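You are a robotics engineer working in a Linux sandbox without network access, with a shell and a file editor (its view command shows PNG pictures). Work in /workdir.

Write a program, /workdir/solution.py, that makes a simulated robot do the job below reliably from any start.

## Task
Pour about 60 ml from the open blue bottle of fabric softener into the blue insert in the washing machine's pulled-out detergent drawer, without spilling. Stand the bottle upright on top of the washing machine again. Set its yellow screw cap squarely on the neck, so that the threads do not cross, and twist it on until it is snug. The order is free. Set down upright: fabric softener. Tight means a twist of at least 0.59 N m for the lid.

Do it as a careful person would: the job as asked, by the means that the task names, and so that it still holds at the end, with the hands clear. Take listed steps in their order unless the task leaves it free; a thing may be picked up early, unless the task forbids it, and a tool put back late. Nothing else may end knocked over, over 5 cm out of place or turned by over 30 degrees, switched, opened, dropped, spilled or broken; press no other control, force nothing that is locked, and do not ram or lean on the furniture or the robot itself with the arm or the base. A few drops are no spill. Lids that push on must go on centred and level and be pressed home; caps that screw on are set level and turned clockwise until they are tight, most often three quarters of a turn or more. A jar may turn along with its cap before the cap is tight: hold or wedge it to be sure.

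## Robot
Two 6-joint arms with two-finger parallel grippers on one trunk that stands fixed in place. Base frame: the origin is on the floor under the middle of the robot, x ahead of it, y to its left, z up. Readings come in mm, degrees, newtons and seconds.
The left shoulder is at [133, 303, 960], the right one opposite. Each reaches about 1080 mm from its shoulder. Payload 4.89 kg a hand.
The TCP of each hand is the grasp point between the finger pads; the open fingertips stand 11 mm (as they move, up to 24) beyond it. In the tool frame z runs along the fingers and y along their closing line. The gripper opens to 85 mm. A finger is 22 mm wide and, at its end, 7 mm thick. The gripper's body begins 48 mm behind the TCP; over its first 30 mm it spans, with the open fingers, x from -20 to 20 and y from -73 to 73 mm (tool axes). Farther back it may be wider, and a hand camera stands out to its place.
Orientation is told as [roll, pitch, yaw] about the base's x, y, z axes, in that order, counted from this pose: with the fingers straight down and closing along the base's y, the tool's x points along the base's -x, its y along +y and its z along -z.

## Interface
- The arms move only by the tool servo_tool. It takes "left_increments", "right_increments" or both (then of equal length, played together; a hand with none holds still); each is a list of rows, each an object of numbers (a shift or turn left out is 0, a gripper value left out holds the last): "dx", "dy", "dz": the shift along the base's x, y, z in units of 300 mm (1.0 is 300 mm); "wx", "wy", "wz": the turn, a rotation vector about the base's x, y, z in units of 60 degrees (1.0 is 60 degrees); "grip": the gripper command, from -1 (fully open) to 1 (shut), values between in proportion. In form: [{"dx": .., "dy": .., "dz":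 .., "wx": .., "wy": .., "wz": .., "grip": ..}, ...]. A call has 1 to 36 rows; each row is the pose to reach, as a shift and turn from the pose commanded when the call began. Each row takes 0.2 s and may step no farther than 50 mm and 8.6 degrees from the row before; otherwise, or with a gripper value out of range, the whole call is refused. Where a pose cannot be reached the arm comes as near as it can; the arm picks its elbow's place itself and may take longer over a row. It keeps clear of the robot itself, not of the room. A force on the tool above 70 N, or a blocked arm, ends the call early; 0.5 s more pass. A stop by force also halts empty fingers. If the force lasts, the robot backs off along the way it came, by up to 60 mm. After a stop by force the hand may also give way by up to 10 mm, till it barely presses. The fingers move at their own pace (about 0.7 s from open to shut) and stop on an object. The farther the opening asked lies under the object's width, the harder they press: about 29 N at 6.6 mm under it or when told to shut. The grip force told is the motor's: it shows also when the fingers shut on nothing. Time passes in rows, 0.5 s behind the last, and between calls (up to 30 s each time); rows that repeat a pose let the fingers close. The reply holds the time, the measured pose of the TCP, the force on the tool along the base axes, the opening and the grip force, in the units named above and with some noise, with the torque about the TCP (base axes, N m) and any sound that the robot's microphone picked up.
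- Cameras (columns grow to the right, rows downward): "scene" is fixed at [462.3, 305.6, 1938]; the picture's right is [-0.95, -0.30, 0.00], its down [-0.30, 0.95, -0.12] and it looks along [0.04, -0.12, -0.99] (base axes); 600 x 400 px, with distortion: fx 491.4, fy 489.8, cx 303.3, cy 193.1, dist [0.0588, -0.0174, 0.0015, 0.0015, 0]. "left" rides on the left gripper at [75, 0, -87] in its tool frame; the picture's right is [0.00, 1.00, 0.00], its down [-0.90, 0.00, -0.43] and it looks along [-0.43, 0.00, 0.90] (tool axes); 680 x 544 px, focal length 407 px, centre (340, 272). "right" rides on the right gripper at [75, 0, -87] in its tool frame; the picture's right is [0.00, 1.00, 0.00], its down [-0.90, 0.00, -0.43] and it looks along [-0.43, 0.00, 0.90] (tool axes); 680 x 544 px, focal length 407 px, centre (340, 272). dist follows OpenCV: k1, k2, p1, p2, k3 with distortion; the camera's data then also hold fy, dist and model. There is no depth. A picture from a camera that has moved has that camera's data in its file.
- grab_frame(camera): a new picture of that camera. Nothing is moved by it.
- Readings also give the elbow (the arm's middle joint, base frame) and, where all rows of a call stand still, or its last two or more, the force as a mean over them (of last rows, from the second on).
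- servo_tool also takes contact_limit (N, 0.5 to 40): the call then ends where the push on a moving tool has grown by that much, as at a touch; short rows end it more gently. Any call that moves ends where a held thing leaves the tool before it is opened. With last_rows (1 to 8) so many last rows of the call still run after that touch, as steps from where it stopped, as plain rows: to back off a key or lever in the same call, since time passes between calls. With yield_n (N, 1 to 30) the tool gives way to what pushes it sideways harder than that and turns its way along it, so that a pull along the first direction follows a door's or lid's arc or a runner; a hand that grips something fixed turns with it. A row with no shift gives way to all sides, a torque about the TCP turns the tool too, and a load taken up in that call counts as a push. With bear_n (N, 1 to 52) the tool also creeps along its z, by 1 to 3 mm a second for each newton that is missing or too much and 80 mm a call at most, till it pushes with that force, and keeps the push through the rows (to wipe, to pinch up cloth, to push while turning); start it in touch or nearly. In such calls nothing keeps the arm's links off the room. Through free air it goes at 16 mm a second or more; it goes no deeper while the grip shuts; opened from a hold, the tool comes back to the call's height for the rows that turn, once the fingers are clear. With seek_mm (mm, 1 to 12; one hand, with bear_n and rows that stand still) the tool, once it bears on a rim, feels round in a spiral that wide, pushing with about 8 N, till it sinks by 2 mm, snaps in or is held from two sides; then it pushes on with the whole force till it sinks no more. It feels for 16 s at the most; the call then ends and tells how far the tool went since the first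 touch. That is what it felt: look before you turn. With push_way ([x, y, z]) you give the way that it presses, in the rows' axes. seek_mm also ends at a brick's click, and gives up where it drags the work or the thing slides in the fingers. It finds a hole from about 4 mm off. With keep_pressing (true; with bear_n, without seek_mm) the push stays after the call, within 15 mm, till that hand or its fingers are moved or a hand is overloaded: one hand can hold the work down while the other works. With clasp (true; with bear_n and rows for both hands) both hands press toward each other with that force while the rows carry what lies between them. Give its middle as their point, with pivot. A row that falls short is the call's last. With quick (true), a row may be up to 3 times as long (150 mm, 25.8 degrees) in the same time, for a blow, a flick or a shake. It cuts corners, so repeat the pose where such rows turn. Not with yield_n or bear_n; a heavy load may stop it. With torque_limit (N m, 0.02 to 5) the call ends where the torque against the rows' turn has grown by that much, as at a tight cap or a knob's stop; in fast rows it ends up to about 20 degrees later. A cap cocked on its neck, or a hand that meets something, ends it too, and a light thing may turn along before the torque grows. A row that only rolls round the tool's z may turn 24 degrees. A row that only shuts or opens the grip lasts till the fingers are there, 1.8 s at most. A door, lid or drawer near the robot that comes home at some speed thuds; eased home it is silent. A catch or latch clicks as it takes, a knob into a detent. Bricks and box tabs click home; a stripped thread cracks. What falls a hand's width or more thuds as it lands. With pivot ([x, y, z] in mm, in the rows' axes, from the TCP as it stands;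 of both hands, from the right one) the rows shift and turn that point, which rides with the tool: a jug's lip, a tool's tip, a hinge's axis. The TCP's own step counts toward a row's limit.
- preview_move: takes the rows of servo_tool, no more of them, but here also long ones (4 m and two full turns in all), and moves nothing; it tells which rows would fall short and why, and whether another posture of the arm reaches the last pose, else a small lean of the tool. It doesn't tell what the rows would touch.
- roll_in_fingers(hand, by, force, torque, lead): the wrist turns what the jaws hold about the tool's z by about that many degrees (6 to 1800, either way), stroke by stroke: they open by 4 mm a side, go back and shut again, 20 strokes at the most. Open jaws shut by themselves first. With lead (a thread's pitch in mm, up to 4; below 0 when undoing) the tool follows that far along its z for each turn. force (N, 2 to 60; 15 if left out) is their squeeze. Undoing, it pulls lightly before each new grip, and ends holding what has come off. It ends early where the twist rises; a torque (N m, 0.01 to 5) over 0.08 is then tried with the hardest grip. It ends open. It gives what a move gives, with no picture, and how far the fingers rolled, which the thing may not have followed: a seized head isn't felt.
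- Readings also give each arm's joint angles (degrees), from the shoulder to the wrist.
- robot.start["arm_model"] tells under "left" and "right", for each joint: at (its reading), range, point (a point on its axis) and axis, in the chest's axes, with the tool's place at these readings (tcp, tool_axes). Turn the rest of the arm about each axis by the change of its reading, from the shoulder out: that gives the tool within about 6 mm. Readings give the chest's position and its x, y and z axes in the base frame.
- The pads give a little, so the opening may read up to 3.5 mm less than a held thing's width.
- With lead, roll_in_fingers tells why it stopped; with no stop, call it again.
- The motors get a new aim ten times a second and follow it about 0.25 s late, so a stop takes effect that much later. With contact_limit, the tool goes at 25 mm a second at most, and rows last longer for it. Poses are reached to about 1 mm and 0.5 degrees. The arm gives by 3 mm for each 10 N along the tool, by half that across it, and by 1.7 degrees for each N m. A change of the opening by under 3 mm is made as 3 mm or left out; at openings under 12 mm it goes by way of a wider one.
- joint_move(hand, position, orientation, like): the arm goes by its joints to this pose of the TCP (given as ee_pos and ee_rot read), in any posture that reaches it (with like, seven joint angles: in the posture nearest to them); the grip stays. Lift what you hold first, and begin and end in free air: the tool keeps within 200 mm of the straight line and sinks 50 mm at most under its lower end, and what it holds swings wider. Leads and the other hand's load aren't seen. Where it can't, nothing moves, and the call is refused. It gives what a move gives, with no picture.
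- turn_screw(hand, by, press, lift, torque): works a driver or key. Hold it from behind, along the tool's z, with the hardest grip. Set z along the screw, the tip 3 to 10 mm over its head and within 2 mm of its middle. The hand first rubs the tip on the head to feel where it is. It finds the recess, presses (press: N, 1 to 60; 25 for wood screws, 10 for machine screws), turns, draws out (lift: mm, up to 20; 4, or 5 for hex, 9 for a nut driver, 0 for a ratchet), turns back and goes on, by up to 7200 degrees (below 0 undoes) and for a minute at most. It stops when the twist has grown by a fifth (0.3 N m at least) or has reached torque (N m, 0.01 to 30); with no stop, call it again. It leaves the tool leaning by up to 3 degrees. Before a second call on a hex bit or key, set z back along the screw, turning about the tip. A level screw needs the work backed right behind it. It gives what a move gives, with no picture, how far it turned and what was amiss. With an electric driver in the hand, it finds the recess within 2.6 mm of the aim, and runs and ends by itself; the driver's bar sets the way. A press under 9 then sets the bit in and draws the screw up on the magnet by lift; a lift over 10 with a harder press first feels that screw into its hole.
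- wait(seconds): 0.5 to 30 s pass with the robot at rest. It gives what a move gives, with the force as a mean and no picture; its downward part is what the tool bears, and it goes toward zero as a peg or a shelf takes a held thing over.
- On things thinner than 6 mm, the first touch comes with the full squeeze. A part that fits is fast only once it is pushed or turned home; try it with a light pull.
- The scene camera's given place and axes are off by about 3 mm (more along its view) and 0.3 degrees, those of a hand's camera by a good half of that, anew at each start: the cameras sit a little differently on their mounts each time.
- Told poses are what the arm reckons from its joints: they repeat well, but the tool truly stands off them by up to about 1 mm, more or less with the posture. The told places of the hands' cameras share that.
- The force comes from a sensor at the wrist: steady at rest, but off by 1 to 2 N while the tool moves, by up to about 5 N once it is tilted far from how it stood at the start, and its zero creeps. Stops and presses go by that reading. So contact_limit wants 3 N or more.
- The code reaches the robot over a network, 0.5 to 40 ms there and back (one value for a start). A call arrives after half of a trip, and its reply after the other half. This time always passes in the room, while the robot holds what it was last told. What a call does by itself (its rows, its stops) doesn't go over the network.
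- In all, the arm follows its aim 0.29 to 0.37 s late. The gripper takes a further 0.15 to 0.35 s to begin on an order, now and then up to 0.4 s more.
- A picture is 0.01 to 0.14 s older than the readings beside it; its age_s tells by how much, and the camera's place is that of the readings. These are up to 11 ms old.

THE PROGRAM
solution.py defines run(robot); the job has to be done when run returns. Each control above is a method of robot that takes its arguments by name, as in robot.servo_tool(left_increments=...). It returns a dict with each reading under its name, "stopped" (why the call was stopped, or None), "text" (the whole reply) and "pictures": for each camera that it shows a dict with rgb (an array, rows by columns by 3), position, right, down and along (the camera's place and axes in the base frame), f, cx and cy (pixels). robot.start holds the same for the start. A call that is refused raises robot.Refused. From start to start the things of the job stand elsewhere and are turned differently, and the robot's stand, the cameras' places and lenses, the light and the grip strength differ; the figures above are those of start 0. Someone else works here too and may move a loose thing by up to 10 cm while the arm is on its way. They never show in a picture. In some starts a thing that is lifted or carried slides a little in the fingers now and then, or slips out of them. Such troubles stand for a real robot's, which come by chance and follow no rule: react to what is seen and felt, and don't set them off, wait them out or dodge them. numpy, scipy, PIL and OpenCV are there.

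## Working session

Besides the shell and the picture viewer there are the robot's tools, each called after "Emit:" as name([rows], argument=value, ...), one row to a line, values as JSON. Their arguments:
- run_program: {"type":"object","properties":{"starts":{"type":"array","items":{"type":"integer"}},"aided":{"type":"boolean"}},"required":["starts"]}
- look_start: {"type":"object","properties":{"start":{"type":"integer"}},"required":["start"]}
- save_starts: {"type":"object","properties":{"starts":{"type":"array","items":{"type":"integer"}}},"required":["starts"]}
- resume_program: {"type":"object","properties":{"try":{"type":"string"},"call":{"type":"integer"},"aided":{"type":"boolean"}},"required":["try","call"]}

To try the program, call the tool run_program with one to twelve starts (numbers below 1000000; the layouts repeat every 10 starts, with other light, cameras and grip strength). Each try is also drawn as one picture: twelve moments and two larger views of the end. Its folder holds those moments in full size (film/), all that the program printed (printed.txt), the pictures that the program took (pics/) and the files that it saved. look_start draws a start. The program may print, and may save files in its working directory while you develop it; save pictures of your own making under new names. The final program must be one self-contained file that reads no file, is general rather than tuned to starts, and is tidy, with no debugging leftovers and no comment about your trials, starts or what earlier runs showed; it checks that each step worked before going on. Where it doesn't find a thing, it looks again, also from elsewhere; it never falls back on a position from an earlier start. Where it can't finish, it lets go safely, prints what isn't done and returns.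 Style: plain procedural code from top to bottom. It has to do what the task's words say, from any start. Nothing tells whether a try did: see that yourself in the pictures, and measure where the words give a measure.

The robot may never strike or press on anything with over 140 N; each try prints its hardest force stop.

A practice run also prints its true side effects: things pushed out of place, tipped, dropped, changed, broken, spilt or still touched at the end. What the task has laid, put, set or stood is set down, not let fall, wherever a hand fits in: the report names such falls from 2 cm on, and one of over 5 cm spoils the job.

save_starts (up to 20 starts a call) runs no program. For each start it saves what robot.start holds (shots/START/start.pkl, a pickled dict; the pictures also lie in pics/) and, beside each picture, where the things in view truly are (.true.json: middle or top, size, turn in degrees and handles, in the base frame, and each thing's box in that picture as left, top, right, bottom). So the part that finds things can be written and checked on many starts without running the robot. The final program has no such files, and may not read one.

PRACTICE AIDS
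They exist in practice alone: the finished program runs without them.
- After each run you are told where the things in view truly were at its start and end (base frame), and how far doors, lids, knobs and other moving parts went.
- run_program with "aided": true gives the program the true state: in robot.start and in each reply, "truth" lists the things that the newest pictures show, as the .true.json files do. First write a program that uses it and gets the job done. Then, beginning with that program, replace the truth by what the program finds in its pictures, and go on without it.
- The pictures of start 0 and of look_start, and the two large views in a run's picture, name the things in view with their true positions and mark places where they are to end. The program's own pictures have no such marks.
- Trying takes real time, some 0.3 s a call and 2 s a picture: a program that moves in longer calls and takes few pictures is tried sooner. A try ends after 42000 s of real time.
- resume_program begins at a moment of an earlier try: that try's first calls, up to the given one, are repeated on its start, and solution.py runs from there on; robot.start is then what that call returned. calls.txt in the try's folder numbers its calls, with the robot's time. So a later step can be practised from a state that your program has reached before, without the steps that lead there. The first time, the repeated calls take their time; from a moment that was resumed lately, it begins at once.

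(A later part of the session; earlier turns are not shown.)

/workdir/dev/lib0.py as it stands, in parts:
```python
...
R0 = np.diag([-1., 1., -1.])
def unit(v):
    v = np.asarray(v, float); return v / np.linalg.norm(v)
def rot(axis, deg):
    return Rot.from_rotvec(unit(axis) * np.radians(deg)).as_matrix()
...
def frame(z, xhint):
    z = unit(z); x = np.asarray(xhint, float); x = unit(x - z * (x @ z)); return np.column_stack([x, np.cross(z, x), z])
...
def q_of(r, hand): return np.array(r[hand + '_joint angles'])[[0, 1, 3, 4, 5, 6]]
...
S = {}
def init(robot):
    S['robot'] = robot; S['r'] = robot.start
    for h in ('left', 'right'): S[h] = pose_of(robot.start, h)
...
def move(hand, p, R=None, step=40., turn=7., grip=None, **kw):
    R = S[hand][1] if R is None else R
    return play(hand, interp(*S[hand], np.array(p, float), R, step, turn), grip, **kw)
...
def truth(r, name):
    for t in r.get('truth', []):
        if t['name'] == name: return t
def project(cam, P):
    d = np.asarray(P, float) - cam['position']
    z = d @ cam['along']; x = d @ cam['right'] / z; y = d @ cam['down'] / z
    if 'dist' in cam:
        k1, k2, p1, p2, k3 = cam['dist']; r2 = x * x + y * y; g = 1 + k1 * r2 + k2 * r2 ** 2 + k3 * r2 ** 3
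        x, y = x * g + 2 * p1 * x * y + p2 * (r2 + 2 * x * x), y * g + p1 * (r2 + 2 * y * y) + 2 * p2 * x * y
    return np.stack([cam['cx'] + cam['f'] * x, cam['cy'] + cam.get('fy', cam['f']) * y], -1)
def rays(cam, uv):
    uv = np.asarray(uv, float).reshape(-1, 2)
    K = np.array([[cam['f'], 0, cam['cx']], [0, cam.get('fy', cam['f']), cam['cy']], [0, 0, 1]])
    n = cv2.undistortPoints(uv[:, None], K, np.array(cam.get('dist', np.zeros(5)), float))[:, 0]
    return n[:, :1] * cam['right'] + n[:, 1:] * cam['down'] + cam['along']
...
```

```bash
cd /workdir; ls -R runs/002_start1 | head -60; cat runs/002_start1/calls.txt | cut -c1-200; grep -v -e "^left" -e "^chest" -e "^\[{" -e "elbow" runs/002_start1/printed.txt | cut -c1-200 | head -230; cat runs/002_start1/pics/*.true.json | head -c 1500
```

```text
runs/002_start1:
calls.txt
film
film.png
pics
printed.txt
solution.py

runs/002_start1/film:
00_0s.png
01_6s.png
02_6s.png
03_15s.png
04_22s.png
05_22s.png
06_30s.png
07_30s.png
08_38s.png
09_38s.png
10_38s.png
11_41s.png

runs/002_start1/pics:
000_left.json
000_left.png
000_right.json
000_right.png
000_scene.json
000_scene.png
003_right.json
003_right.png
006_right.json
006_right.png
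022_left.json
022_left.png
023_scene.json
023_scene.png
024_right.json
024_right.png
1 2.9 s joint_move
2 4.6 s servo_tool
3 4.6 s grab_frame
4 5.7 s servo_tool
5 5.7 s grab_frame
6 7.3 s servo_tool
7 9.8 s wait
8 15.0 s servo_tool
9 17.5 s wait
10 19.7 s servo_tool
11 22.2 s wait
12 23.5 s servo_tool
13 27.0 s wait
14 30.5 s wait
15 34.0 s wait
16 37.5 s wait
17 37.5 s grab_frame
18 37.5 s grab_frame
19 37.5 s grab_frame
20 38.8 s servo_tool
21 40.1 s servo_tool
22 41.4 s servo_tool
== start
time_s: 0.0
right_ee_pos: [383.5, -58.2, 1223.7]
right_ee_rot: [0.0, 0.0, 0.0]
right_contact_force: [0.0, 0.0, 0.0]
right_torque: [0.0, 0.0, 0.0]
right_finger_gap: 85.0
right_grasp_force: 0.0
right_joint angles: [32.2, -2.3, 0.0, 80.3, 78.0, 90.0, 32.2]
pics ['scene', 'right', 'left'] keys ['stopped', 'text', 'time_s', 'chest position', 'chest axes', 'truth', 'pictures', 'arm_model']
solution.py:101: UserWarning: Gimbal lock detected. Setting third angle to zero since it is not possible to uniquely determine all angles.
  show('jm', jmove('right', c - azdir(az) * 250 + [0, 0, 170], R, [30, 10, 0, 95, 40, -50, 0]))
== jm
time_s: 2.9
right_ee_pos: [525.0, -25.9, 1150.9]
right_ee_rot: [31.9, 89.8, -68.2]
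right_contact_force: [-0.2, 1.5, 0.6]
right_torque: [-0.15, -0.05, -0.11]
right_finger_gap: 85.0
right_grasp_force: 0.3
right_joint angles: [2.9, 8.3, 0.0, 101.0, 18.5, -13.0, -0.8]
pics [] keys ['stopped', 'text', 'time_s', 'chest position', 'chest axes', 'truth', 'pictures']
== look
time_s: 4.6
right_ee_pos: [528.1, -6.3, 981.2]
right_ee_rot: [-179.2, 80.0, 80.7]
right_contact_force: [0.0, 1.9, 1.1]
right_torque: [-0.15, -0.05, -0.07]
right_finger_gap: 85.0
right_grasp_force: 0.0
right_joint angles: [5.9, 23.7, 0.0, 122.6, 88.9, -18.9, 31.3]
right joints allow a turn about the tool's z of: [140.0, -200.0]
pics [] keys ['stopped', 'text', 'time_s', 'chest position', 'chest axes', 'truth', 'pictures']
== grab
taken
pics ['right'] keys ['stopped', 'text', 'taken', 'truth', 'pictures']
== look
time_s: 5.7
right_ee_pos: [528.1, -6.5, 1040.6]
right_ee_rot: [-179.7, 75.2, 80.1]
right_contact_force: [0.2, 2.1, 1.0]
right_torque: [-0.1, -0.06, -0.09]
right_finger_gap: 85.0
right_grasp_force: 0.0
right_joint angles: [6.5, 18.8, 0.0, 123.4, 94.8, -22.1, 40.5]
right joints allow a turn about the tool's z of: [130.0, -210.0]
pics [] keys ['stopped', 'text', 'time_s', 'chest position', 'chest axes', 'truth', 'pictures']
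== grab
taken
pics ['right'] keys ['stopped', 'text', 'taken', 'truth', 'pictures']
== pre
time_s: 7.3
right_ee_pos: [546.8, 102.5, 961.1]
right_ee_rot: [-135.6, 89.9, 124.3]
right_contact_force: [0.1, 1.8, 0.6]
right_torque: [-0.13, -0.07, -0.07]
right_finger_gap: 85.0
right_grasp_force: 0.0
right_joint angles: [17.9, 31.1, 0.0, 101.1, 42.4, -28.0, 0.3]
right joints allow a turn about the tool's z of: [170.0, -170.0]
pics [] keys ['stopped', 'text', 'time_s', 'chest position', 'chest axes', 'truth', 'pictures']
== wait
time_s: 9.8
right_ee_pos: [546.8, 102.2, 961.0]
right_ee_rot: [-96.2, 89.9, 163.8]
right_contact_force: [-0.1, 1.4, 0.6]
right_mean force: [0.1, 1.4, 0.72]
right_torque: [-0.14, -0.07, -0.08]
right_finger_gap: 85.0
right_grasp_force: 0.1
right_joint angles: [17.8, 31.1, 0.0, 101.1, 42.2, -27.9, 0.2]
pics [] keys ['stopped', 'text', 'time_s', 'chest position', 'chest axes', 'truth', 'pictures']
== in
time_s: 15.0
right_ee_pos: [566.6, 212.1, 960.7]
right_ee_rot: [-96.9, 89.9, 163.0]
right_contact_force: [-0.3, 0.7, 0.6]
right_torque: [-0.13, -0.07, -0.09]
right_finger_gap: 85.0
right_grasp_force: 0.0
right_joint angles: [27.6, 39.9, 0.0, 85.1, 35.1, -37.7, 0.1]
right joints allow a turn about the tool's z of: [170.0, -170.0]
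pics [] keys ['stopped', 'text', 'time_s', 'chest position', 'chest axes', 'truth', 'pictures']
== wait
time_s: 17.5
right_ee_pos: [566.5, 212.0, 960.6]
right_ee_rot: [-92.9, 89.9, 167.0]
right_contact_force: [-0.2, 0.8, 0.7]
right_mean force: [-0.13, 0.7, 0.69]
right_torque: [-0.15, -0.06, -0.08]
right_finger_gap: 85.0
right_grasp_force: 0.1
right_joint angles: [27.6, 39.9, 0.0, 85.2, 35.1, -37.7, 0.1]
pics [] keys ['stopped', 'text', 'time_s', 'chest position', 'chest axes', 'truth', 'pictures']
== grip
time_s: 19.7
right_ee_pos: [566.1, 211.7, 960.6]
right_ee_rot: [-151.0, 90.0, 108.9]
right_contact_force: [-0.8, 0.5, 0.7]
right_mean force: [-0.57, 0.63, 0.85]
right_torque: [-0.15, -0.09, -0.07]
right_finger_gap: 61.6
right_grasp_force: 30.2
right_joint angles: [27.6, 39.9, 0.0, 85.3, 35.2, -37.7, 0.1]
right joints allow a turn about the tool's z of: [170.0, -170.0]
pics [] keys ['stopped', 'text', 'time_s', 'chest position', 'chest axes', 'truth', 'pictures']
== wait
time_s: 22.2
right_ee_pos: [566.1, 211.6, 960.6]
right_ee_rot: [-147.6, 90.0, 112.3]
right_contact_force: [-1.0, 0.5, 0.7]
right_mean force: [-1.01, 0.4, 0.79]
right_torque: [-0.13, -0.09, -0.08]
right_finger_gap: 61.6
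right_grasp_force: 30.1
right_joint angles: [27.6, 39.9, 0.0, 85.3, 35.2, -37.7, 0.1]
pics [] keys ['stopped', 'text', 'time_s', 'chest position', 'chest axes', 'truth', 'pictures']
== lift
time_s: 23.5
right_ee_pos: [567.0, 211.6, 990.9]
right_ee_rot: [-59.6, 89.9, -159.7]
right_contact_force: [-0.4, 1.3, -4.4]
right_torque: [-0.13, -0.06, -0.13]
right_finger_gap: 61.6
right_grasp_force: 30.2
right_joint angles: [27.5, 37.7, 0.0, 83.9, 31.5, -37.6, 0.0]
right joints allow a turn about the tool's z of: [170.0, -170.0]
pics [] keys ['stopped', 'text', 'time_s', 'chest position', 'chest axes', 'truth', 'pictures']
== wait
time_s: 27.0
right_ee_pos: [567.0, 211.6, 991.0]
right_ee_rot: [-64.8, 90.0, -164.9]
right_contact_force: [-0.1, 1.3, -4.4]
right_mean force: [-0.23, 1.34, -4.44]
right_torque: [-0.14, -0.06, -0.09]
right_finger_gap: 61.6
right_grasp_force: 30.0
right_joint angles: [27.5, 37.7, 0.0, 83.9, 31.5, -37.6, 0.0]
pics [] keys ['stopped', 'text', 'time_s', 'chest position', 'chest axes', 'truth', 'pictures']
== wait
time_s: 30.5
right_ee_pos: [567.0, 211.6, 991.0]
right_ee_rot: [-64.8, 90.0, -164.9]
right_contact_force: [-0.2, 1.4, -4.3]
right_mean force: [-0.19, 1.34, -4.44]
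right_torque: [-0.15, -0.06, -0.11]
right_finger_gap: 61.6
right_grasp_force: 30.0
right_joint angles: [27.5, 37.7, 0.0, 83.9, 31.5, -37.6, 0.0]
pics [] keys ['stopped', 'text', 'time_s', 'chest position', 'chest axes', 'truth', 'pictures']
== wait
time_s: 34.0
right_ee_pos: [567.0, 211.6, 991.0]
right_ee_rot: [-64.3, 90.0, -164.4]
right_contact_force: [0.1, 1.3, -4.4]
right_mean force: [-0.12, 1.34, -4.46]
right_torque: [-0.13, -0.06, -0.08]
right_finger_gap: 61.6
right_grasp_force: 30.0
right_joint angles: [27.5, 37.7, 0.0, 83.9, 31.5, -37.6, 0.0]
pics [] keys ['stopped', 'text', 'time_s', 'chest position', 'chest axes', 'truth', 'pictures']
== wait
time_s: 37.5
right_ee_pos: [567.0, 211.6, 991.0]
right_ee_rot: [-64.8, 90.0, -164.9]
right_contact_force: [-0.1, 1.4, -4.3]
right_mean force: [-0.13, 1.35, -4.5]
right_torque: [-0.14, -0.05, -0.09]
right_finger_gap: 61.6
right_grasp_force: 30.2
right_joint angles: [27.5, 37.7, 0.0, 83.9, 31.5, -37.6, 0.0]
pics [] keys ['stopped', 'text', 'time_s', 'chest position', 'chest axes', 'truth', 'pictures']
== down
time_s: 38.8
right_ee_pos: [567.0, 212.0, 960.7]
right_ee_rot: [-71.3, 90.0, -171.4]
right_contact_force: [-0.5, 1.4, -3.7]
right_torque: [-0.23, -0.03, -0.11]
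right_finger_gap: 61.6
right_grasp_force: 30.6
right_joint angles: [27.6, 40.0, 0.0, 85.1, 35.0, -37.7, 0.0]
right joints allow a turn about the tool's z of: [170.0, -170.0]
pics [] keys ['stopped', 'text', 'time_s', 'chest position', 'chest axes', 'truth', 'pictures']
== open
time_s: 40.1
right_ee_pos: [566.3, 211.4, 960.8]
right_ee_rot: [-70.5, 90.0, -170.6]
right_contact_force: [-0.1, 1.3, 0.9]
right_mean force: [-0.1, 1.37, -0.25]
right_torque: [-0.16, -0.06, -0.07]
right_finger_gap: 85.0
right_grasp_force: 0.1
right_joint angles: [27.6, 39.9, 0.0, 85.2, 35.1, -37.7, 0.0]
right joints allow a turn about the tool's z of: [170.0, -170.0]
pics [] keys ['stopped', 'text', 'time_s', 'chest position', 'chest axes', 'truth', 'pictures']
== pre
time_s: 41.4
right_ee_pos: [547.3, 101.9, 961.3]
right_ee_rot: [-71.5, 90.0, -171.7]
right_contact_force: [-0.2, 1.4, 0.4]
right_torque: [-0.11, -0.04, -0.11]
right_finger_gap: 85.0
right_grasp_force: 0.1
right_joint angles: [17.8, 31.1, 0.0, 101.0, 42.0, -28.0, 0.0]
right joints allow a turn about the tool's z of: [170.0, -170.0]
pics [] keys ['stopped', 'text', 'time_s', 'chest position', 'chest axes', 'truth', 'pictures']cat: 'runs/002_start1/pics/*.true.json': No such file or directory
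```

View /workdir/runs/002_start1/film.png

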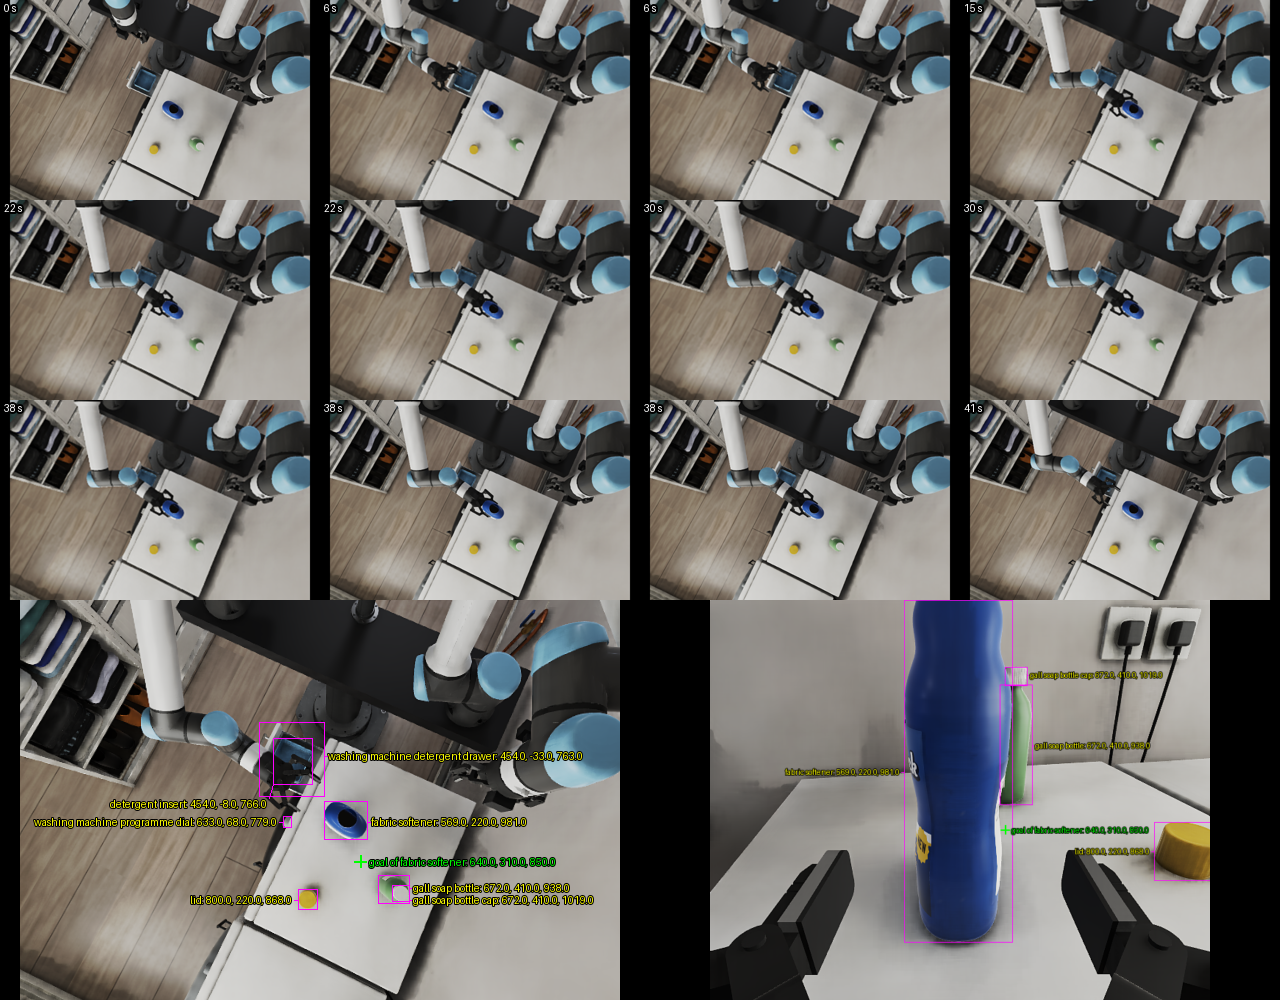

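```bash
cd /workdir; cat > dev/mont.py <<'E'
import sys, numpy as np, cv2
from PIL import Image
out, cols, w = sys.argv[1], int(sys.argv[2]), int(sys.argv[3]); ims=[]
for f in sys.argv[4:]:
    a=np.array(Image.open(f).convert('RGB')); h=int(w*0.8); b=np.zeros((h,w,3),np.uint8)
    s=min(w/a.shape[1],h/a.shape[0]); a=cv2.resize(a,None,fx=s,fy=s,interpolation=cv2.INTER_AREA if s<1 else cv2.INTER_CUBIC); b[:a.shape[0],:a.shape[1]]=a[:h,:w]
    cv2.putText(b,'/'.join(f.split('/')[-3:]).replace('/pics','').replace('.png',''),(3,14),0,0.45,(255,0,0),1); ims.append(b)
while len(ims)%cols: ims.append(0*ims[0])
Image.fromarray(np.vstack([np.hstack(ims[i:i+cols]) for i in range(0,len(ims),cols)])).save(out)
E
python3 dev/mont.py dev/a.png 2 680 runs/002_start1/pics/0{03,06,24}_right.png runs/002_start1/pics/022_left.png
```

```text
(no output)
```

View /workdir/dev/a.png

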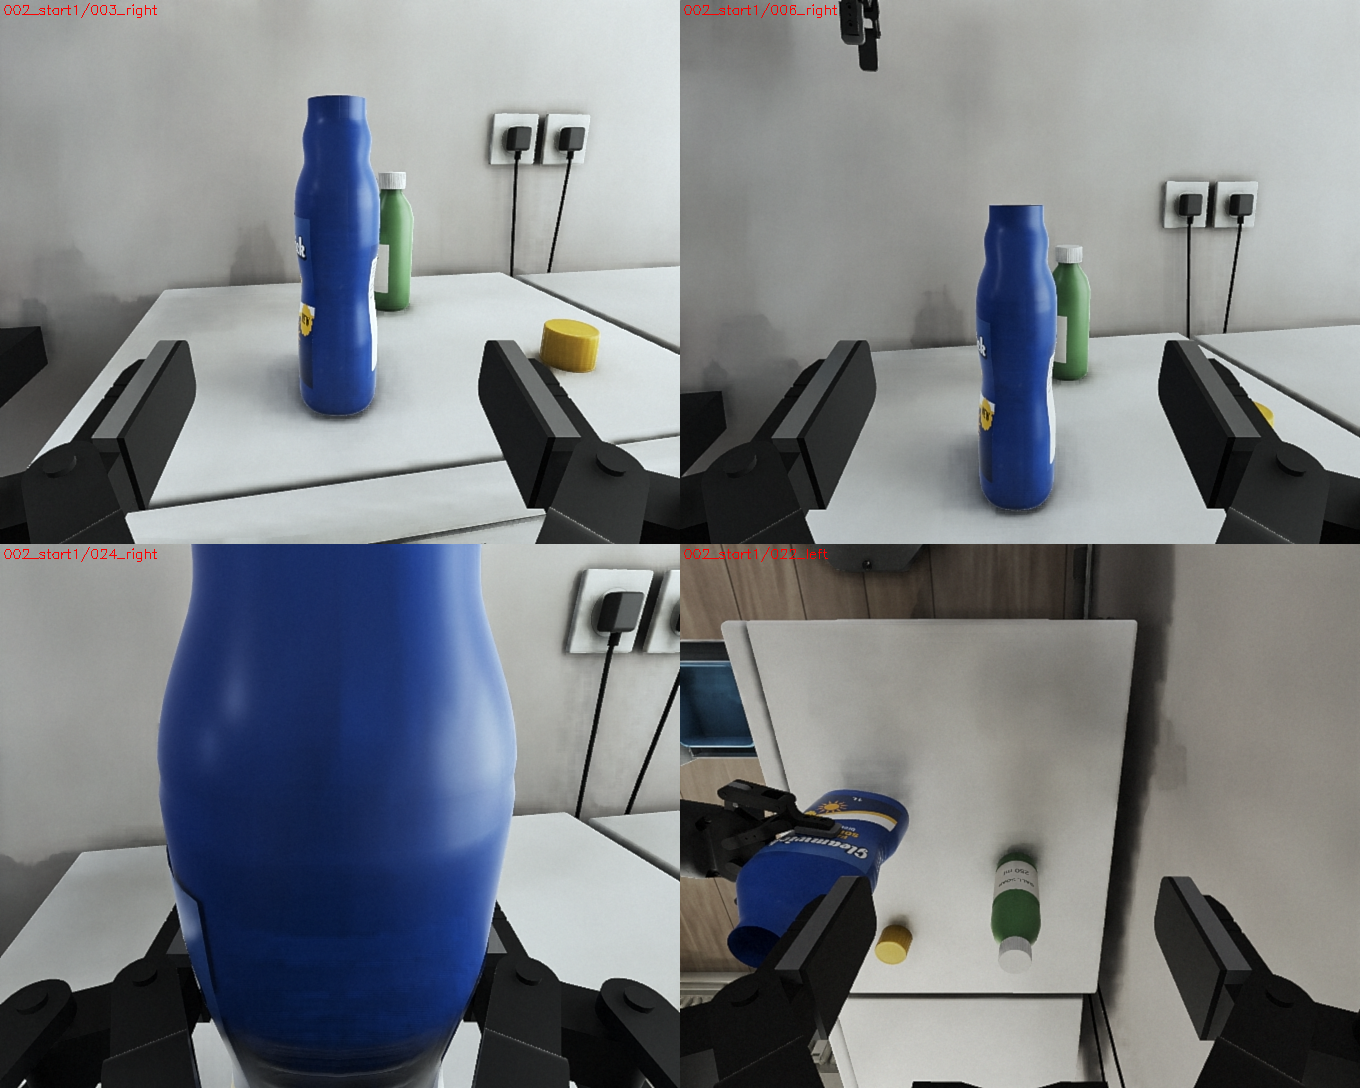

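```bash
cd /workdir; cat >> dev/lib0.py <<'E'
import warnings; warnings.simplefilter('ignore')
def eul(R): return Rot.from_matrix(R @ R0).as_euler('xyz', degrees=True).tolist()
def azdir(az, pitch=0): a, p = np.radians([az, pitch]); return np.array([np.cos(a) * np.cos(p), np.sin(a) * np.cos(p), -np.sin(p)])
def jmove(hand, p, R, like):
    r = S['robot'].joint_move(hand=hand, position=[float(v) for v in p], orientation=eul(R), like=like); S['r'] = r
    S[hand] = (np.array(p, float), R); return r
def brief(tag, r, h):
    print(tag, 't', r['time_s'], 'p', r[h + '_ee_pos'], 'F', r[h + '_contact_force'], 'mF', r.get(h + '_mean force'), 'T', r[h + '_torque'], 'gap', r[h + '_finger_gap'], r[h + '_grasp_force'], 'q', np.round(q_of(r, h)), r['stopped'], [l for l in r['text'].split('\n') if not l.startswith(('left', 'right', 'time', 'chest'))])
def load_cam(path):
    from PIL import Image
    c = json.load(open(path.replace('.png', '.json')))
    for k in ('position', 'right', 'down', 'along'): c[k] = np.array(c[k])
    c['rgb'] = np.array(Image.open(path).convert('RGB')); return c
E
cat > dev/e2.py <<'E'
def run(robot):
    init(robot)
    b = truth(robot.start, 'fabric softener'); c = np.array(b['centre'])
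    R = frame(azdir(80), [0, 0, 1])
    brief('jm', jmove('right', c - azdir(80) * 250 + [0, 0, 170], R, [30, 10, 0, 95, 40, -50, 0]), 'right')
    # wide side of bottle
    brief('a', move('right', [400, 100, 1100], frame(azdir(30), [0, 0, 1])), 'right')
    brief('a', move('right', [370, 240, 1000], frame(azdir(-10,-10), [0, 0, 1])), 'right')
    robot.grab_frame(camera='right')
    brief('a', move('right', [390, 240, 1000], frame(azdir(-10,-25), [0, 0, 1])), 'right')
    robot.grab_frame(camera='right')
    brief('a', move('right', [400, 100, 1100], frame(azdir(30), [0, 0, 1])), 'right')
    brief('a', move('right', [600, -150, 1000], frame(azdir(70), [0, 0, 1])), 'right')
    brief('a', move('right', [620, -220, 850], frame(azdir(110), [0, 0, 1])), 'right')
    robot.grab_frame(camera='right')
    brief('a', move('right', [680, -130, 850], frame(azdir(140), [0, 0, 1])), 'right')
    robot.grab_frame(camera='right')
    brief('a', move('right', [600, -100, 950], frame(azdir(70), [0, 0, 1])), 'right')
    brief('l', move('left', [400, 50, 1250]), 'left')
    robot.grab_frame(camera='left')
    brief('l', move('left', [330, -30, 1150]), 'left')
    robot.grab_frame(camera='left')
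    brief('a', move('right', [600, -100, 950], rot(azdir(70), -90) @ frame(azdir(70), [0, 0, 1])), 'right')
    robot.grab_frame(camera='left')
    robot.grab_frame(camera='scene')
E
cat dev/lib0.py dev/e2.py > solution.py
```

```text
(no output)
```

Emit:
run_program(starts=[1], aided=true)

```text
start 1: the program ran to its end; ended at 24 s after 20 calls; force stops 0; side effects: none; picture: runs/003_start1/film.png
truly, at the start (base frame, mm): fabric softener middle [568.0, 220.0, 981.0], turned -100.0 degrees; detergent insert middle [454.0, -8.0, 766.0], turned 0.0 degrees; washing machine top top [640.0, 310.0, 850.0], turned -90.0 degrees; gall soap bottle cap middle [672.0, 410.0, 1019.0], turned -90.0 degrees; gall soap bottle middle [672.0, 410.0, 938.0], turned -90.0 degrees
truly, at the end (base frame, mm): fabric softener middle [568.0, 220.0, 981.0], turned -100.0 degrees; detergent insert middle [454.0, -8.0, 766.0], turned 0.0 degrees; washing machine top top [640.0, 310.0, 850.0], turned -90.0 degrees; washing machine detergent drawer middle [454.0, -33.0, 763.0], slid to 170.0 (shut 0.0, open 170.0); washing machine programme dial middle [633.0, 68.0, 779.0], turned to 0.0 degrees (shut 0.0, open 300.0); washing machine start key middle [828.0, 77.0, 775.0], slid to -0.0 (shut 0.0, open 2.0)
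truly, parts that move: washing machine detergent drawer slides from 0 (shut) to 170 (open) mm: 170 at the start, 170 to 170 on the way, 170 at the end; washing machine programme dial turns from 0 (shut) to 300 (open) degrees: 0 at the start, 0 to 0 on the way, 0 at the end; washing machine start key slides from 0 (shut) to 2 (open) mm: -0 at the start, -0 to -0 on the way, -0 at the end
jm t 2.9 p [524.6, -26.5, 1151.3] F [-0.4, 1.8, 0.6] mF None T [-0.15, -0.05, -0.13] gap 85.0 0.3 q [  3.   8. 101.  20. -13.   0.] None []
a t 5.2 p [400.3, 99.7, 1099.8] F [-0.9, 1.3, 1.4] mF None T [-0.08, 0.13, -0.27] gap 85.0 0.0 q [  53.    7.  111.   28. -113.   -0.] None []
a t 6.7 p [380.7, 186.2, 1038.5] F [-0.2, 1.6, 1.1] mF None T [0.06, 0.13, -0.27] gap 85.0 0.0 q [  69.   32.   91.   46. -153.  -13.] None []
a t 8.0 p [401.8, 186.5, 1037.9] F [-0.4, 2.7, 1.1] mF None T [0.13, 0.1, -0.42] gap 85.0 0.0 q [  66.   34.  100.   81. -144.  -35.] None []
a t 10.1 p [411.0, 46.7, 1137.9] F [-1.4, 1.7, 0.9] mF None T [-0.11, 0.02, -0.36] gap 85.0 0.0 q [ 36.  -6. 115.  16. -80.   1.] None []
a t 13.1 p [569.8, -151.8, 1059.0] F [-0.4, 1.7, 0.9] mF None T [-0.19, -0.04, -0.14] gap 85.0 0.0 q [-13.  32.  96. -50.  -4. -86.] None []
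a t 14.2 p [570.3, -152.7, 1056.4] F [-0.6, 1.2, 0.7] mF None T [-0.15, -0.05, -0.15] gap 85.0 0.1 q [ -13.   35.   96.  -62.   -4. -102.] None []
a t 15.1 p [573.4, -146.6, 1056.3] F [-0.4, 0.7, 0.6] mF None T [-0.15, -0.06, -0.11] gap 85.0 0.1 q [ -12.   36.   95.  -65.   -4. -105.] None []
a t 16.0 p [572.4, -147.3, 1057.2] F [-0.4, 1.1, 0.5] mF None T [-0.13, -0.06, -0.11] gap 85.0 0.0 q [-12.  35.  95. -60.  -4. -99.] None []
l t 18.7 p [399.5, 50.1, 1250.4] F [0.3, 0.1, 0.2] mF None T [-0.02, 0.05, 0.0] gap 85.0 0.1 q [32.  1. 73. 74. 90. 32.] None []
l t 20.2 p [329.9, -30.7, 1149.5] F [-0.5, 0.6, -0.3] mF None T [-0.11, -0.08, 0.0] gap 85.0 0.1 q [44.  2. 87. 89. 90. 44.] None []
a t 23.5 p [572.5, -146.9, 1056.9] F [-1.0, 0.9, 0.5] mF None T [-0.12, -0.06, -0.21] gap 85.0 0.0 q [ -11.   16.  104.   -4.  -15. -122.] None []
```

```bash
cd /workdir; ls runs/003_start1/pics; python3 dev/mont.py dev/a.png 3 680 $(ls runs/003_start1/pics/*.png | grep -v 000_) runs/003_start1/film/03*.png
```

```text
000_left.json
000_left.png
000_right.json
000_right.png
000_scene.json
000_scene.png
005_right.json
005_right.png
007_right.json
007_right.png
012_right.json
012_right.png
014_right.json
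014_right.png
018_left.json
018_left.png
020_left.json
020_left.png
022_left.json
022_left.png
023_scene.json
023_scene.png
```

View /workdir/dev/a.png

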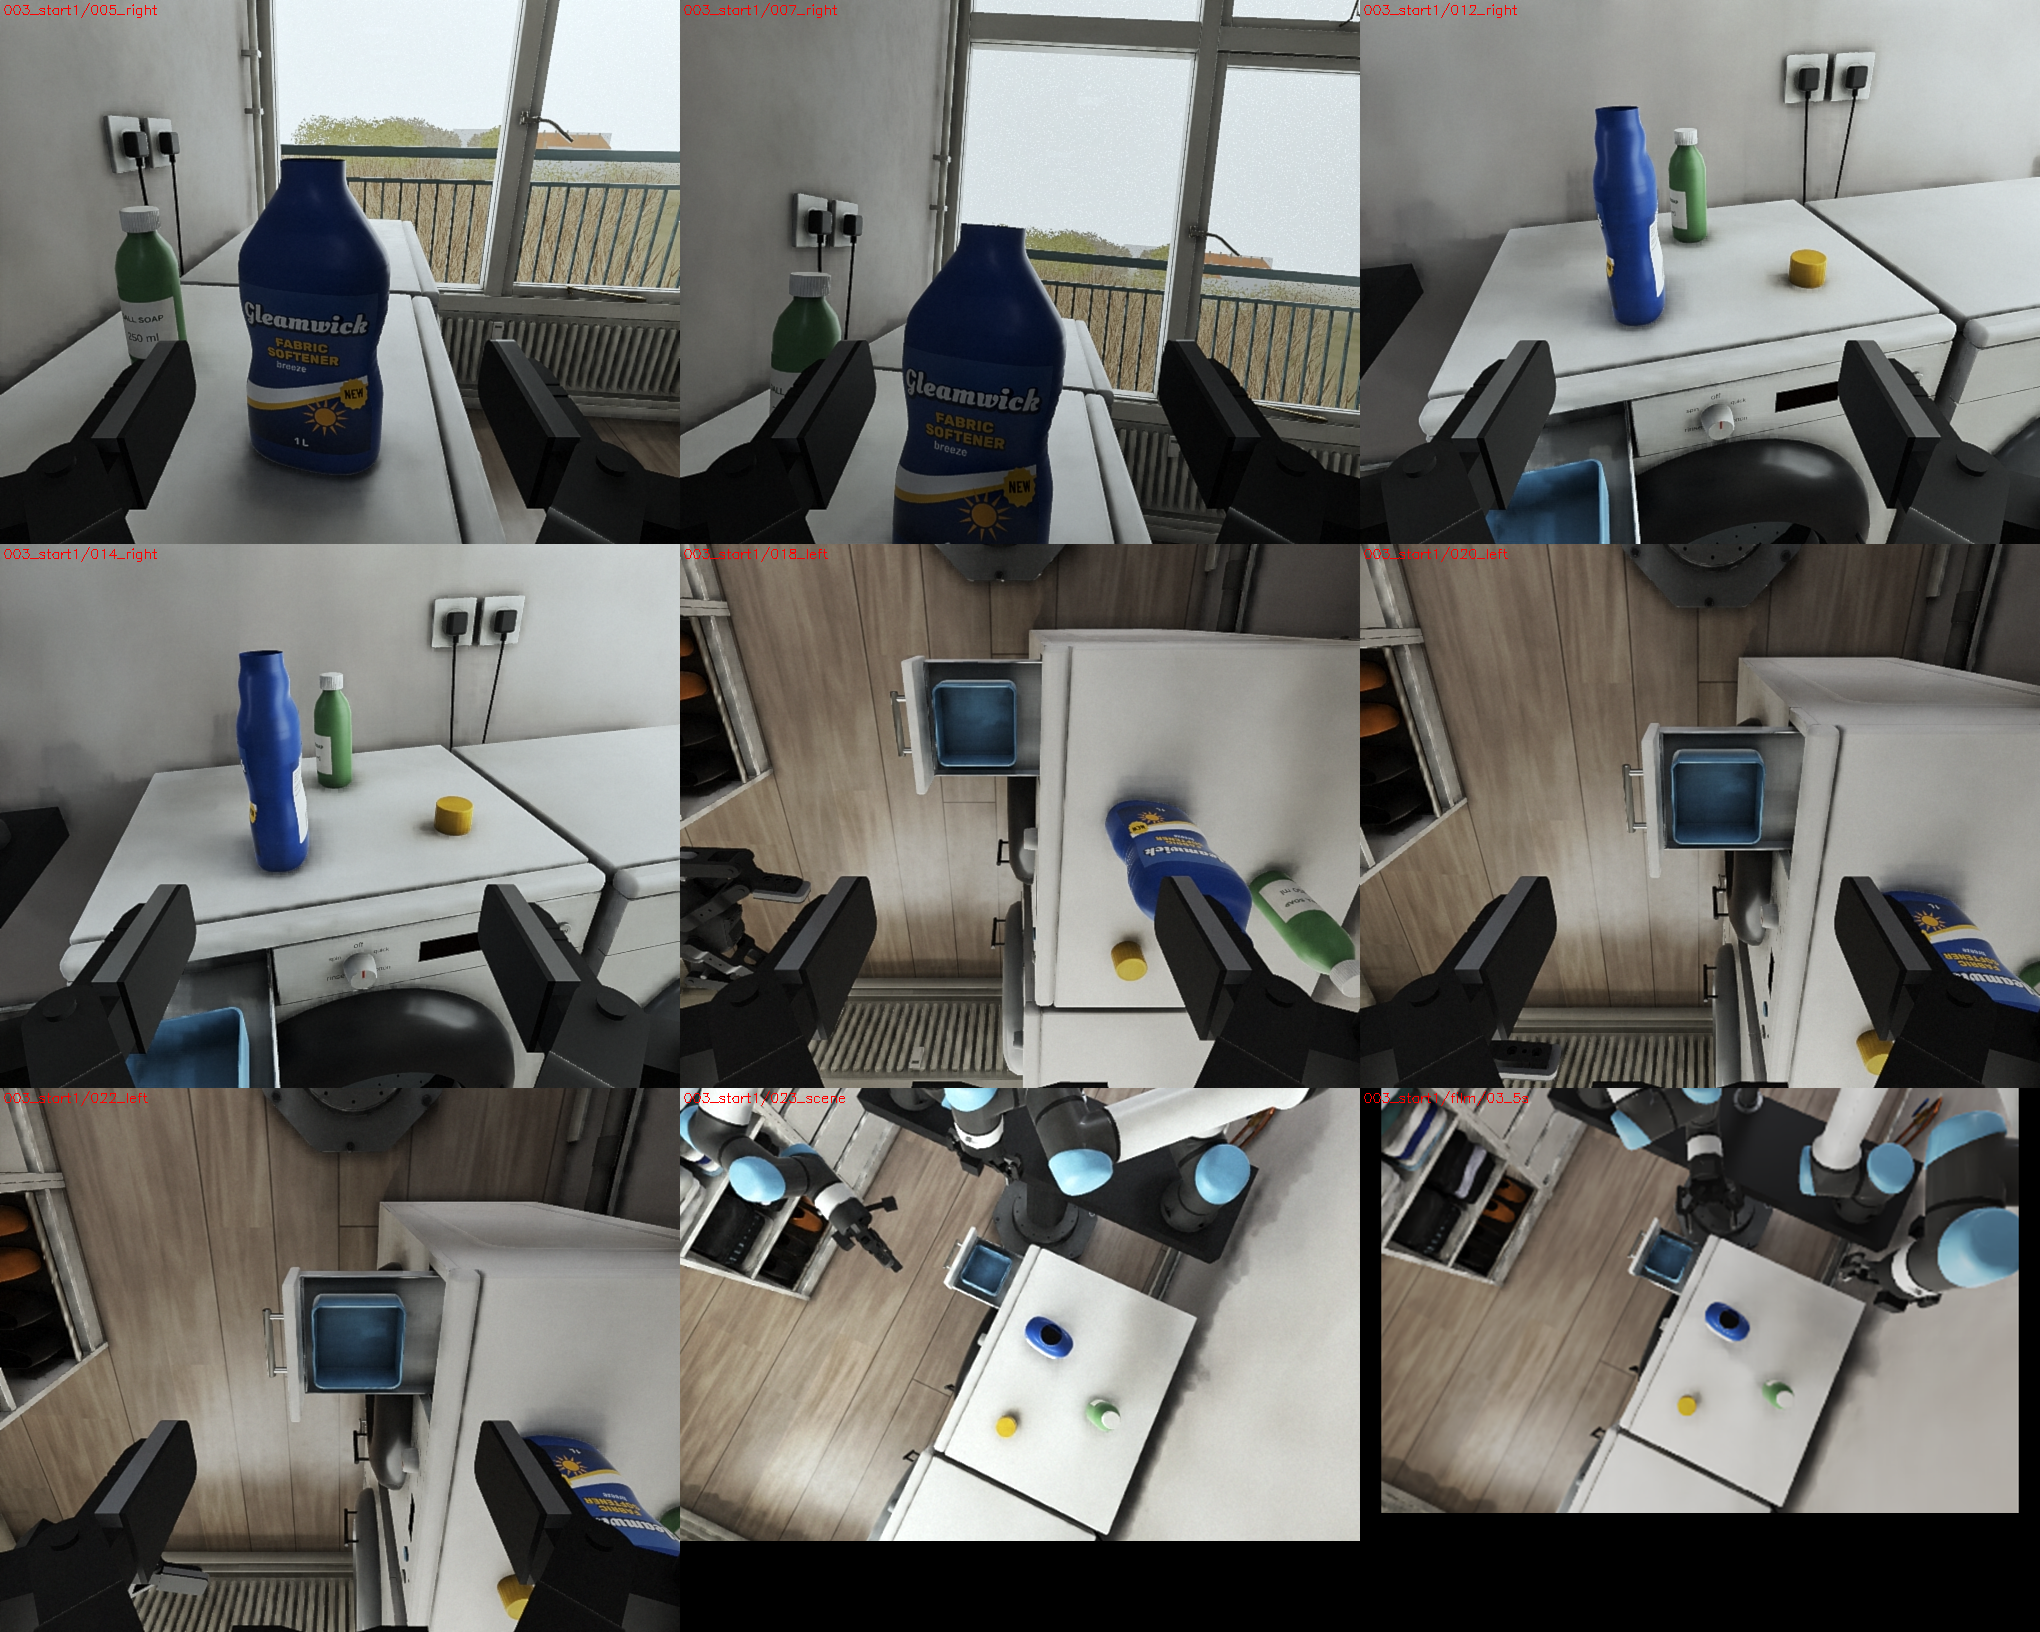

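```bash
cd /workdir; cat > dev/crop.py <<'E'
import sys, numpy as np, cv2
from PIL import Image
out=sys.argv[1]; k=int(sys.argv[2]); ims=[]
for spec in sys.argv[3:]:
    f,box=spec.split(':'); x0,y0,x1,y1=map(int,box.split(','))
    a=np.array(Image.open(f).convert('RGB'))[y0:y1,x0:x1]; a=cv2.resize(a,None,fx=k,fy=k,interpolation=cv2.INTER_CUBIC)
    for x in range((x0+19)//20*20,x1,20): cv2.line(a,(int((x-x0+.5)*k),0),(int((x-x0+.5)*k),8),(255,0,0)); cv2.putText(a,str(x),(int((x-x0)*k)-10,20),0,0.4,(255,0,0))
    for y in range((y0+19)//20*20,y1,20): cv2.line(a,(0,int((y-y0+.5)*k)),(8,int((y-y0+.5)*k)),(255,0,0)); cv2.putText(a,str(y),(10,int((y-y0)*k)+5),0,0.4,(255,0,0))
    ims.append(a)
h=max(a.shape[0] for a in ims); Image.fromarray(np.hstack([np.pad(a,((0,h-a.shape[0]),(0,0),(0,0))) for a in ims])).save(out)
E
python3 dev/crop.py dev/a.png 4 runs/003_start1/pics/018_left.png:200,80,420,280 runs/003_start1/pics/020_left.png:260,150,500,350
python3 - <<'E'
import sys; sys.path.insert(0,'/workdir/dev')
from lib0 import *
from PIL import Image
# rectify onto the vertical plane through the bottle's axis
outs=[]
for f,az in (('runs/003_start1/pics/005_right.png',80),('runs/003_start1/pics/007_right.png',80),('runs/002_start1/pics/003_right.png',-10),('runs/002_start1/pics/006_right.png',-10)):
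    cam=load_cam('/workdir/'+f); u,z=np.meshgrid(np.arange(-70,70,1/3),np.arange(275,-10,-1/3))
    P=np.array([568,220,850])+u[...,None]*azdir(az)+z[...,None]*np.array([0,0,1])
    uv=project(cam,P).astype(np.float32)-0.5
    im=cv2.remap(cam['rgb'],uv[...,0],uv[...,1],cv2.INTER_CUBIC); im=np.clip(im*1.5,0,255).astype(np.uint8)
    for zz in range(0,275,20): cv2.line(im,(0,(275-zz)*3),(420,(275-zz)*3),(255,0,0)); cv2.putText(im,str(zz),(0,(275-zz)*3),0,0.4,(255,0,0))
    for uu in range(-60,70,20): cv2.line(im,((uu+70)*3,0),((uu+70)*3,860),(255,0,0))
    outs.append(im)
Image.fromarray(np.hstack(outs)).save('/workdir/dev/b.png')
E
```

```text
(no output)
```

View /workdir/dev/a.png

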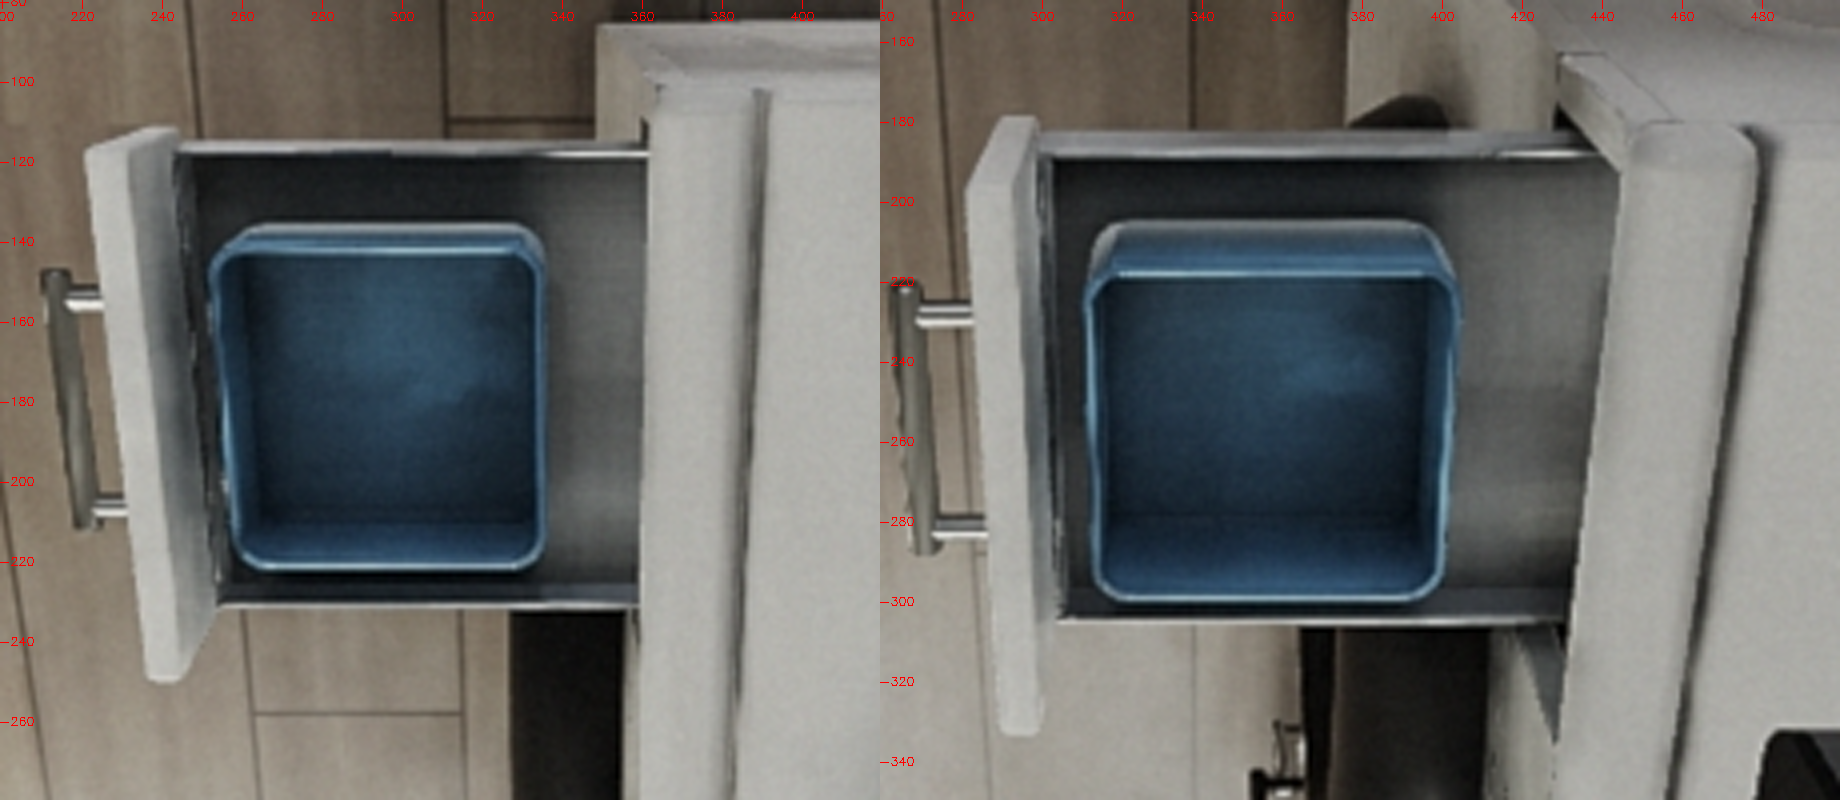

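View /workdir/dev/b.png

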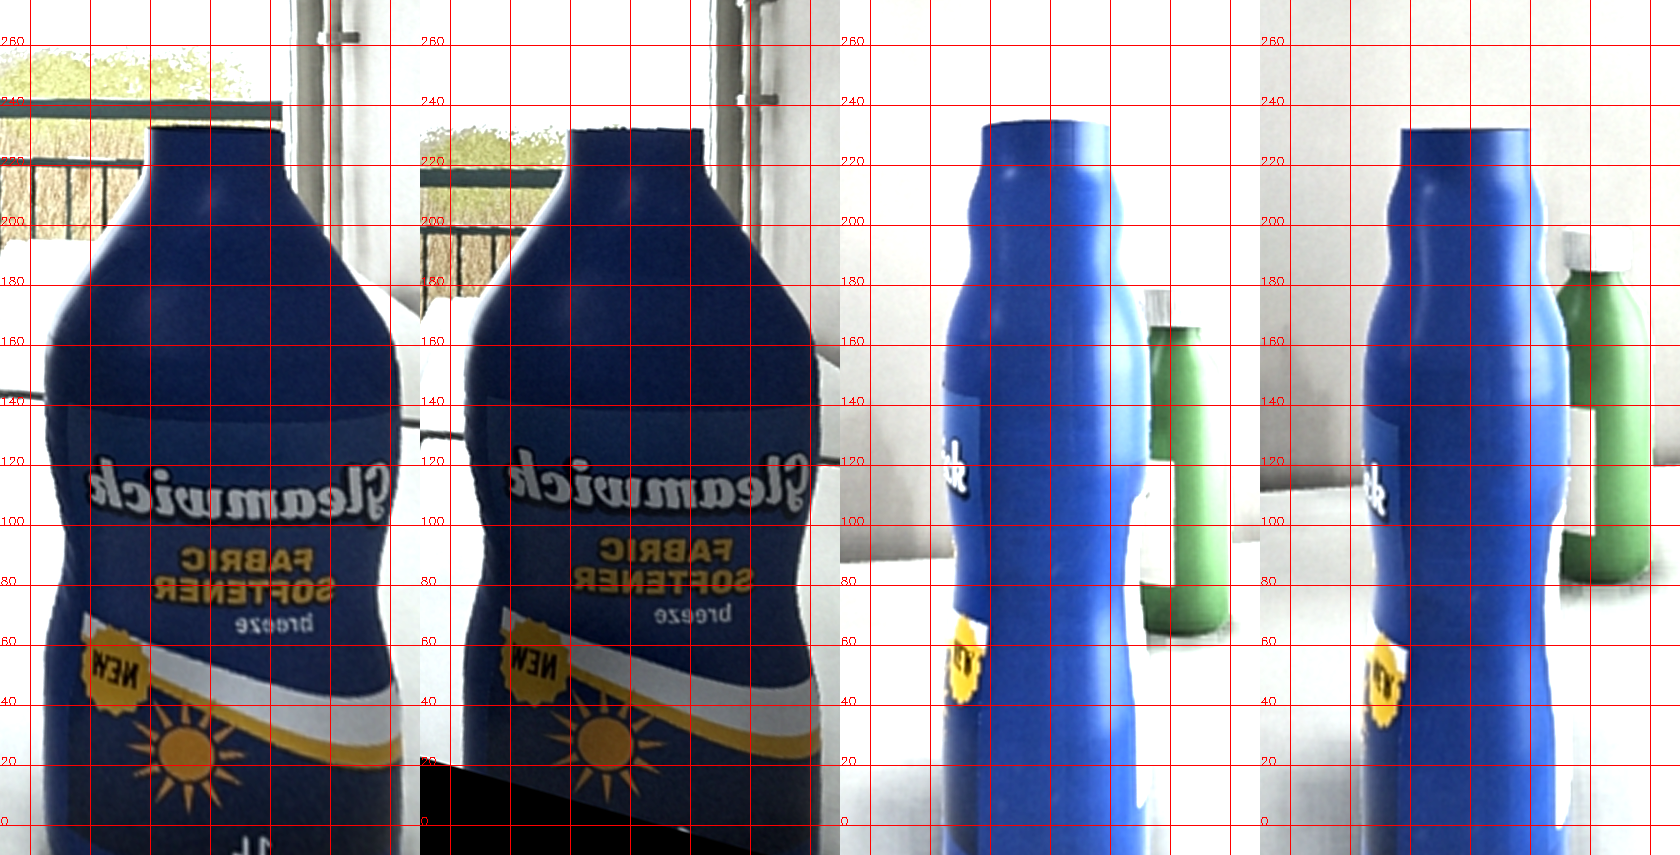

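```bash
cd /workdir; python3 - <<'E'
import sys; sys.path.insert(0,'/workdir/dev')
from lib0 import *
A=load_cam('runs/003_start1/pics/018_left.png'); B=load_cam('runs/003_start1/pics/020_left.png')
def tri(a,b):
    M=np.zeros((3,3)); v=np.zeros(3)
    for c,uv in ((A,a),(B,b)):
        d=unit(rays(c,uv)[0]); P=np.eye(3)-np.outer(d,d); M+=P; v+=P@c['position']
    X=np.linalg.solve(M,v); return X, project(A,X)-a
fa=lambda x,y:(200+x/4,80+y/4); fb=lambda x,y:(260+(x-880)/4,150+y/4)
for n,a,b in (('panel top near front',(86,150),(968,182)),('panel top far front',(146,678),(1000,732)),('panel far back',(182,680),(1040,732)),('side wall far/front',(220,605),(1060,622)),('side near/front',(182,150),(1042,153)),('handle near',(55,272),(905,290)),('handle far',(85,528),(928,552)),('top corner',(770,92),(1760,128)),('insert corner',(535,560),(1432,590)),('insert c2',(222,258),(1098,282))):
    print(n,*tri(fa(*a),fb(*b)))
E
python3 dev/crop.py dev/a.png 5 runs/003_start1/pics/023_scene.png:100,40,260,200 runs/002_start1/film/08_38s.png:200,80,400,260 shots/5/pics/000_scene.png:300,20,460,150
```

```text
panel top near front [366.98 -91.36 813.34] [ 0.1  -0.04]
panel top far front [537.24 -91.5  817.46] [-0.08  0.08]
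panel far back [538.85 -79.62 815.27] [0.01 0.03]
side wall far/front [532.03 -76.87 759.03] [-0.38  0.28]
side near/front [372.52 -75.86 756.31] [-0.72  0.61]
handle near [ 408.03 -116.33  778.75] [-0.3   0.23]
handle far [ 495.17 -116.58  779.42] [ 0.23 -0.1 ]
top corner [350.89 112.79 822.36] [-0.01  0.07]
insert corner [504.81  42.64 787.53] [ 0.17 -0.1 ]
insert c2 [402.46 -58.83 788.24] [-0.36  0.32]
```

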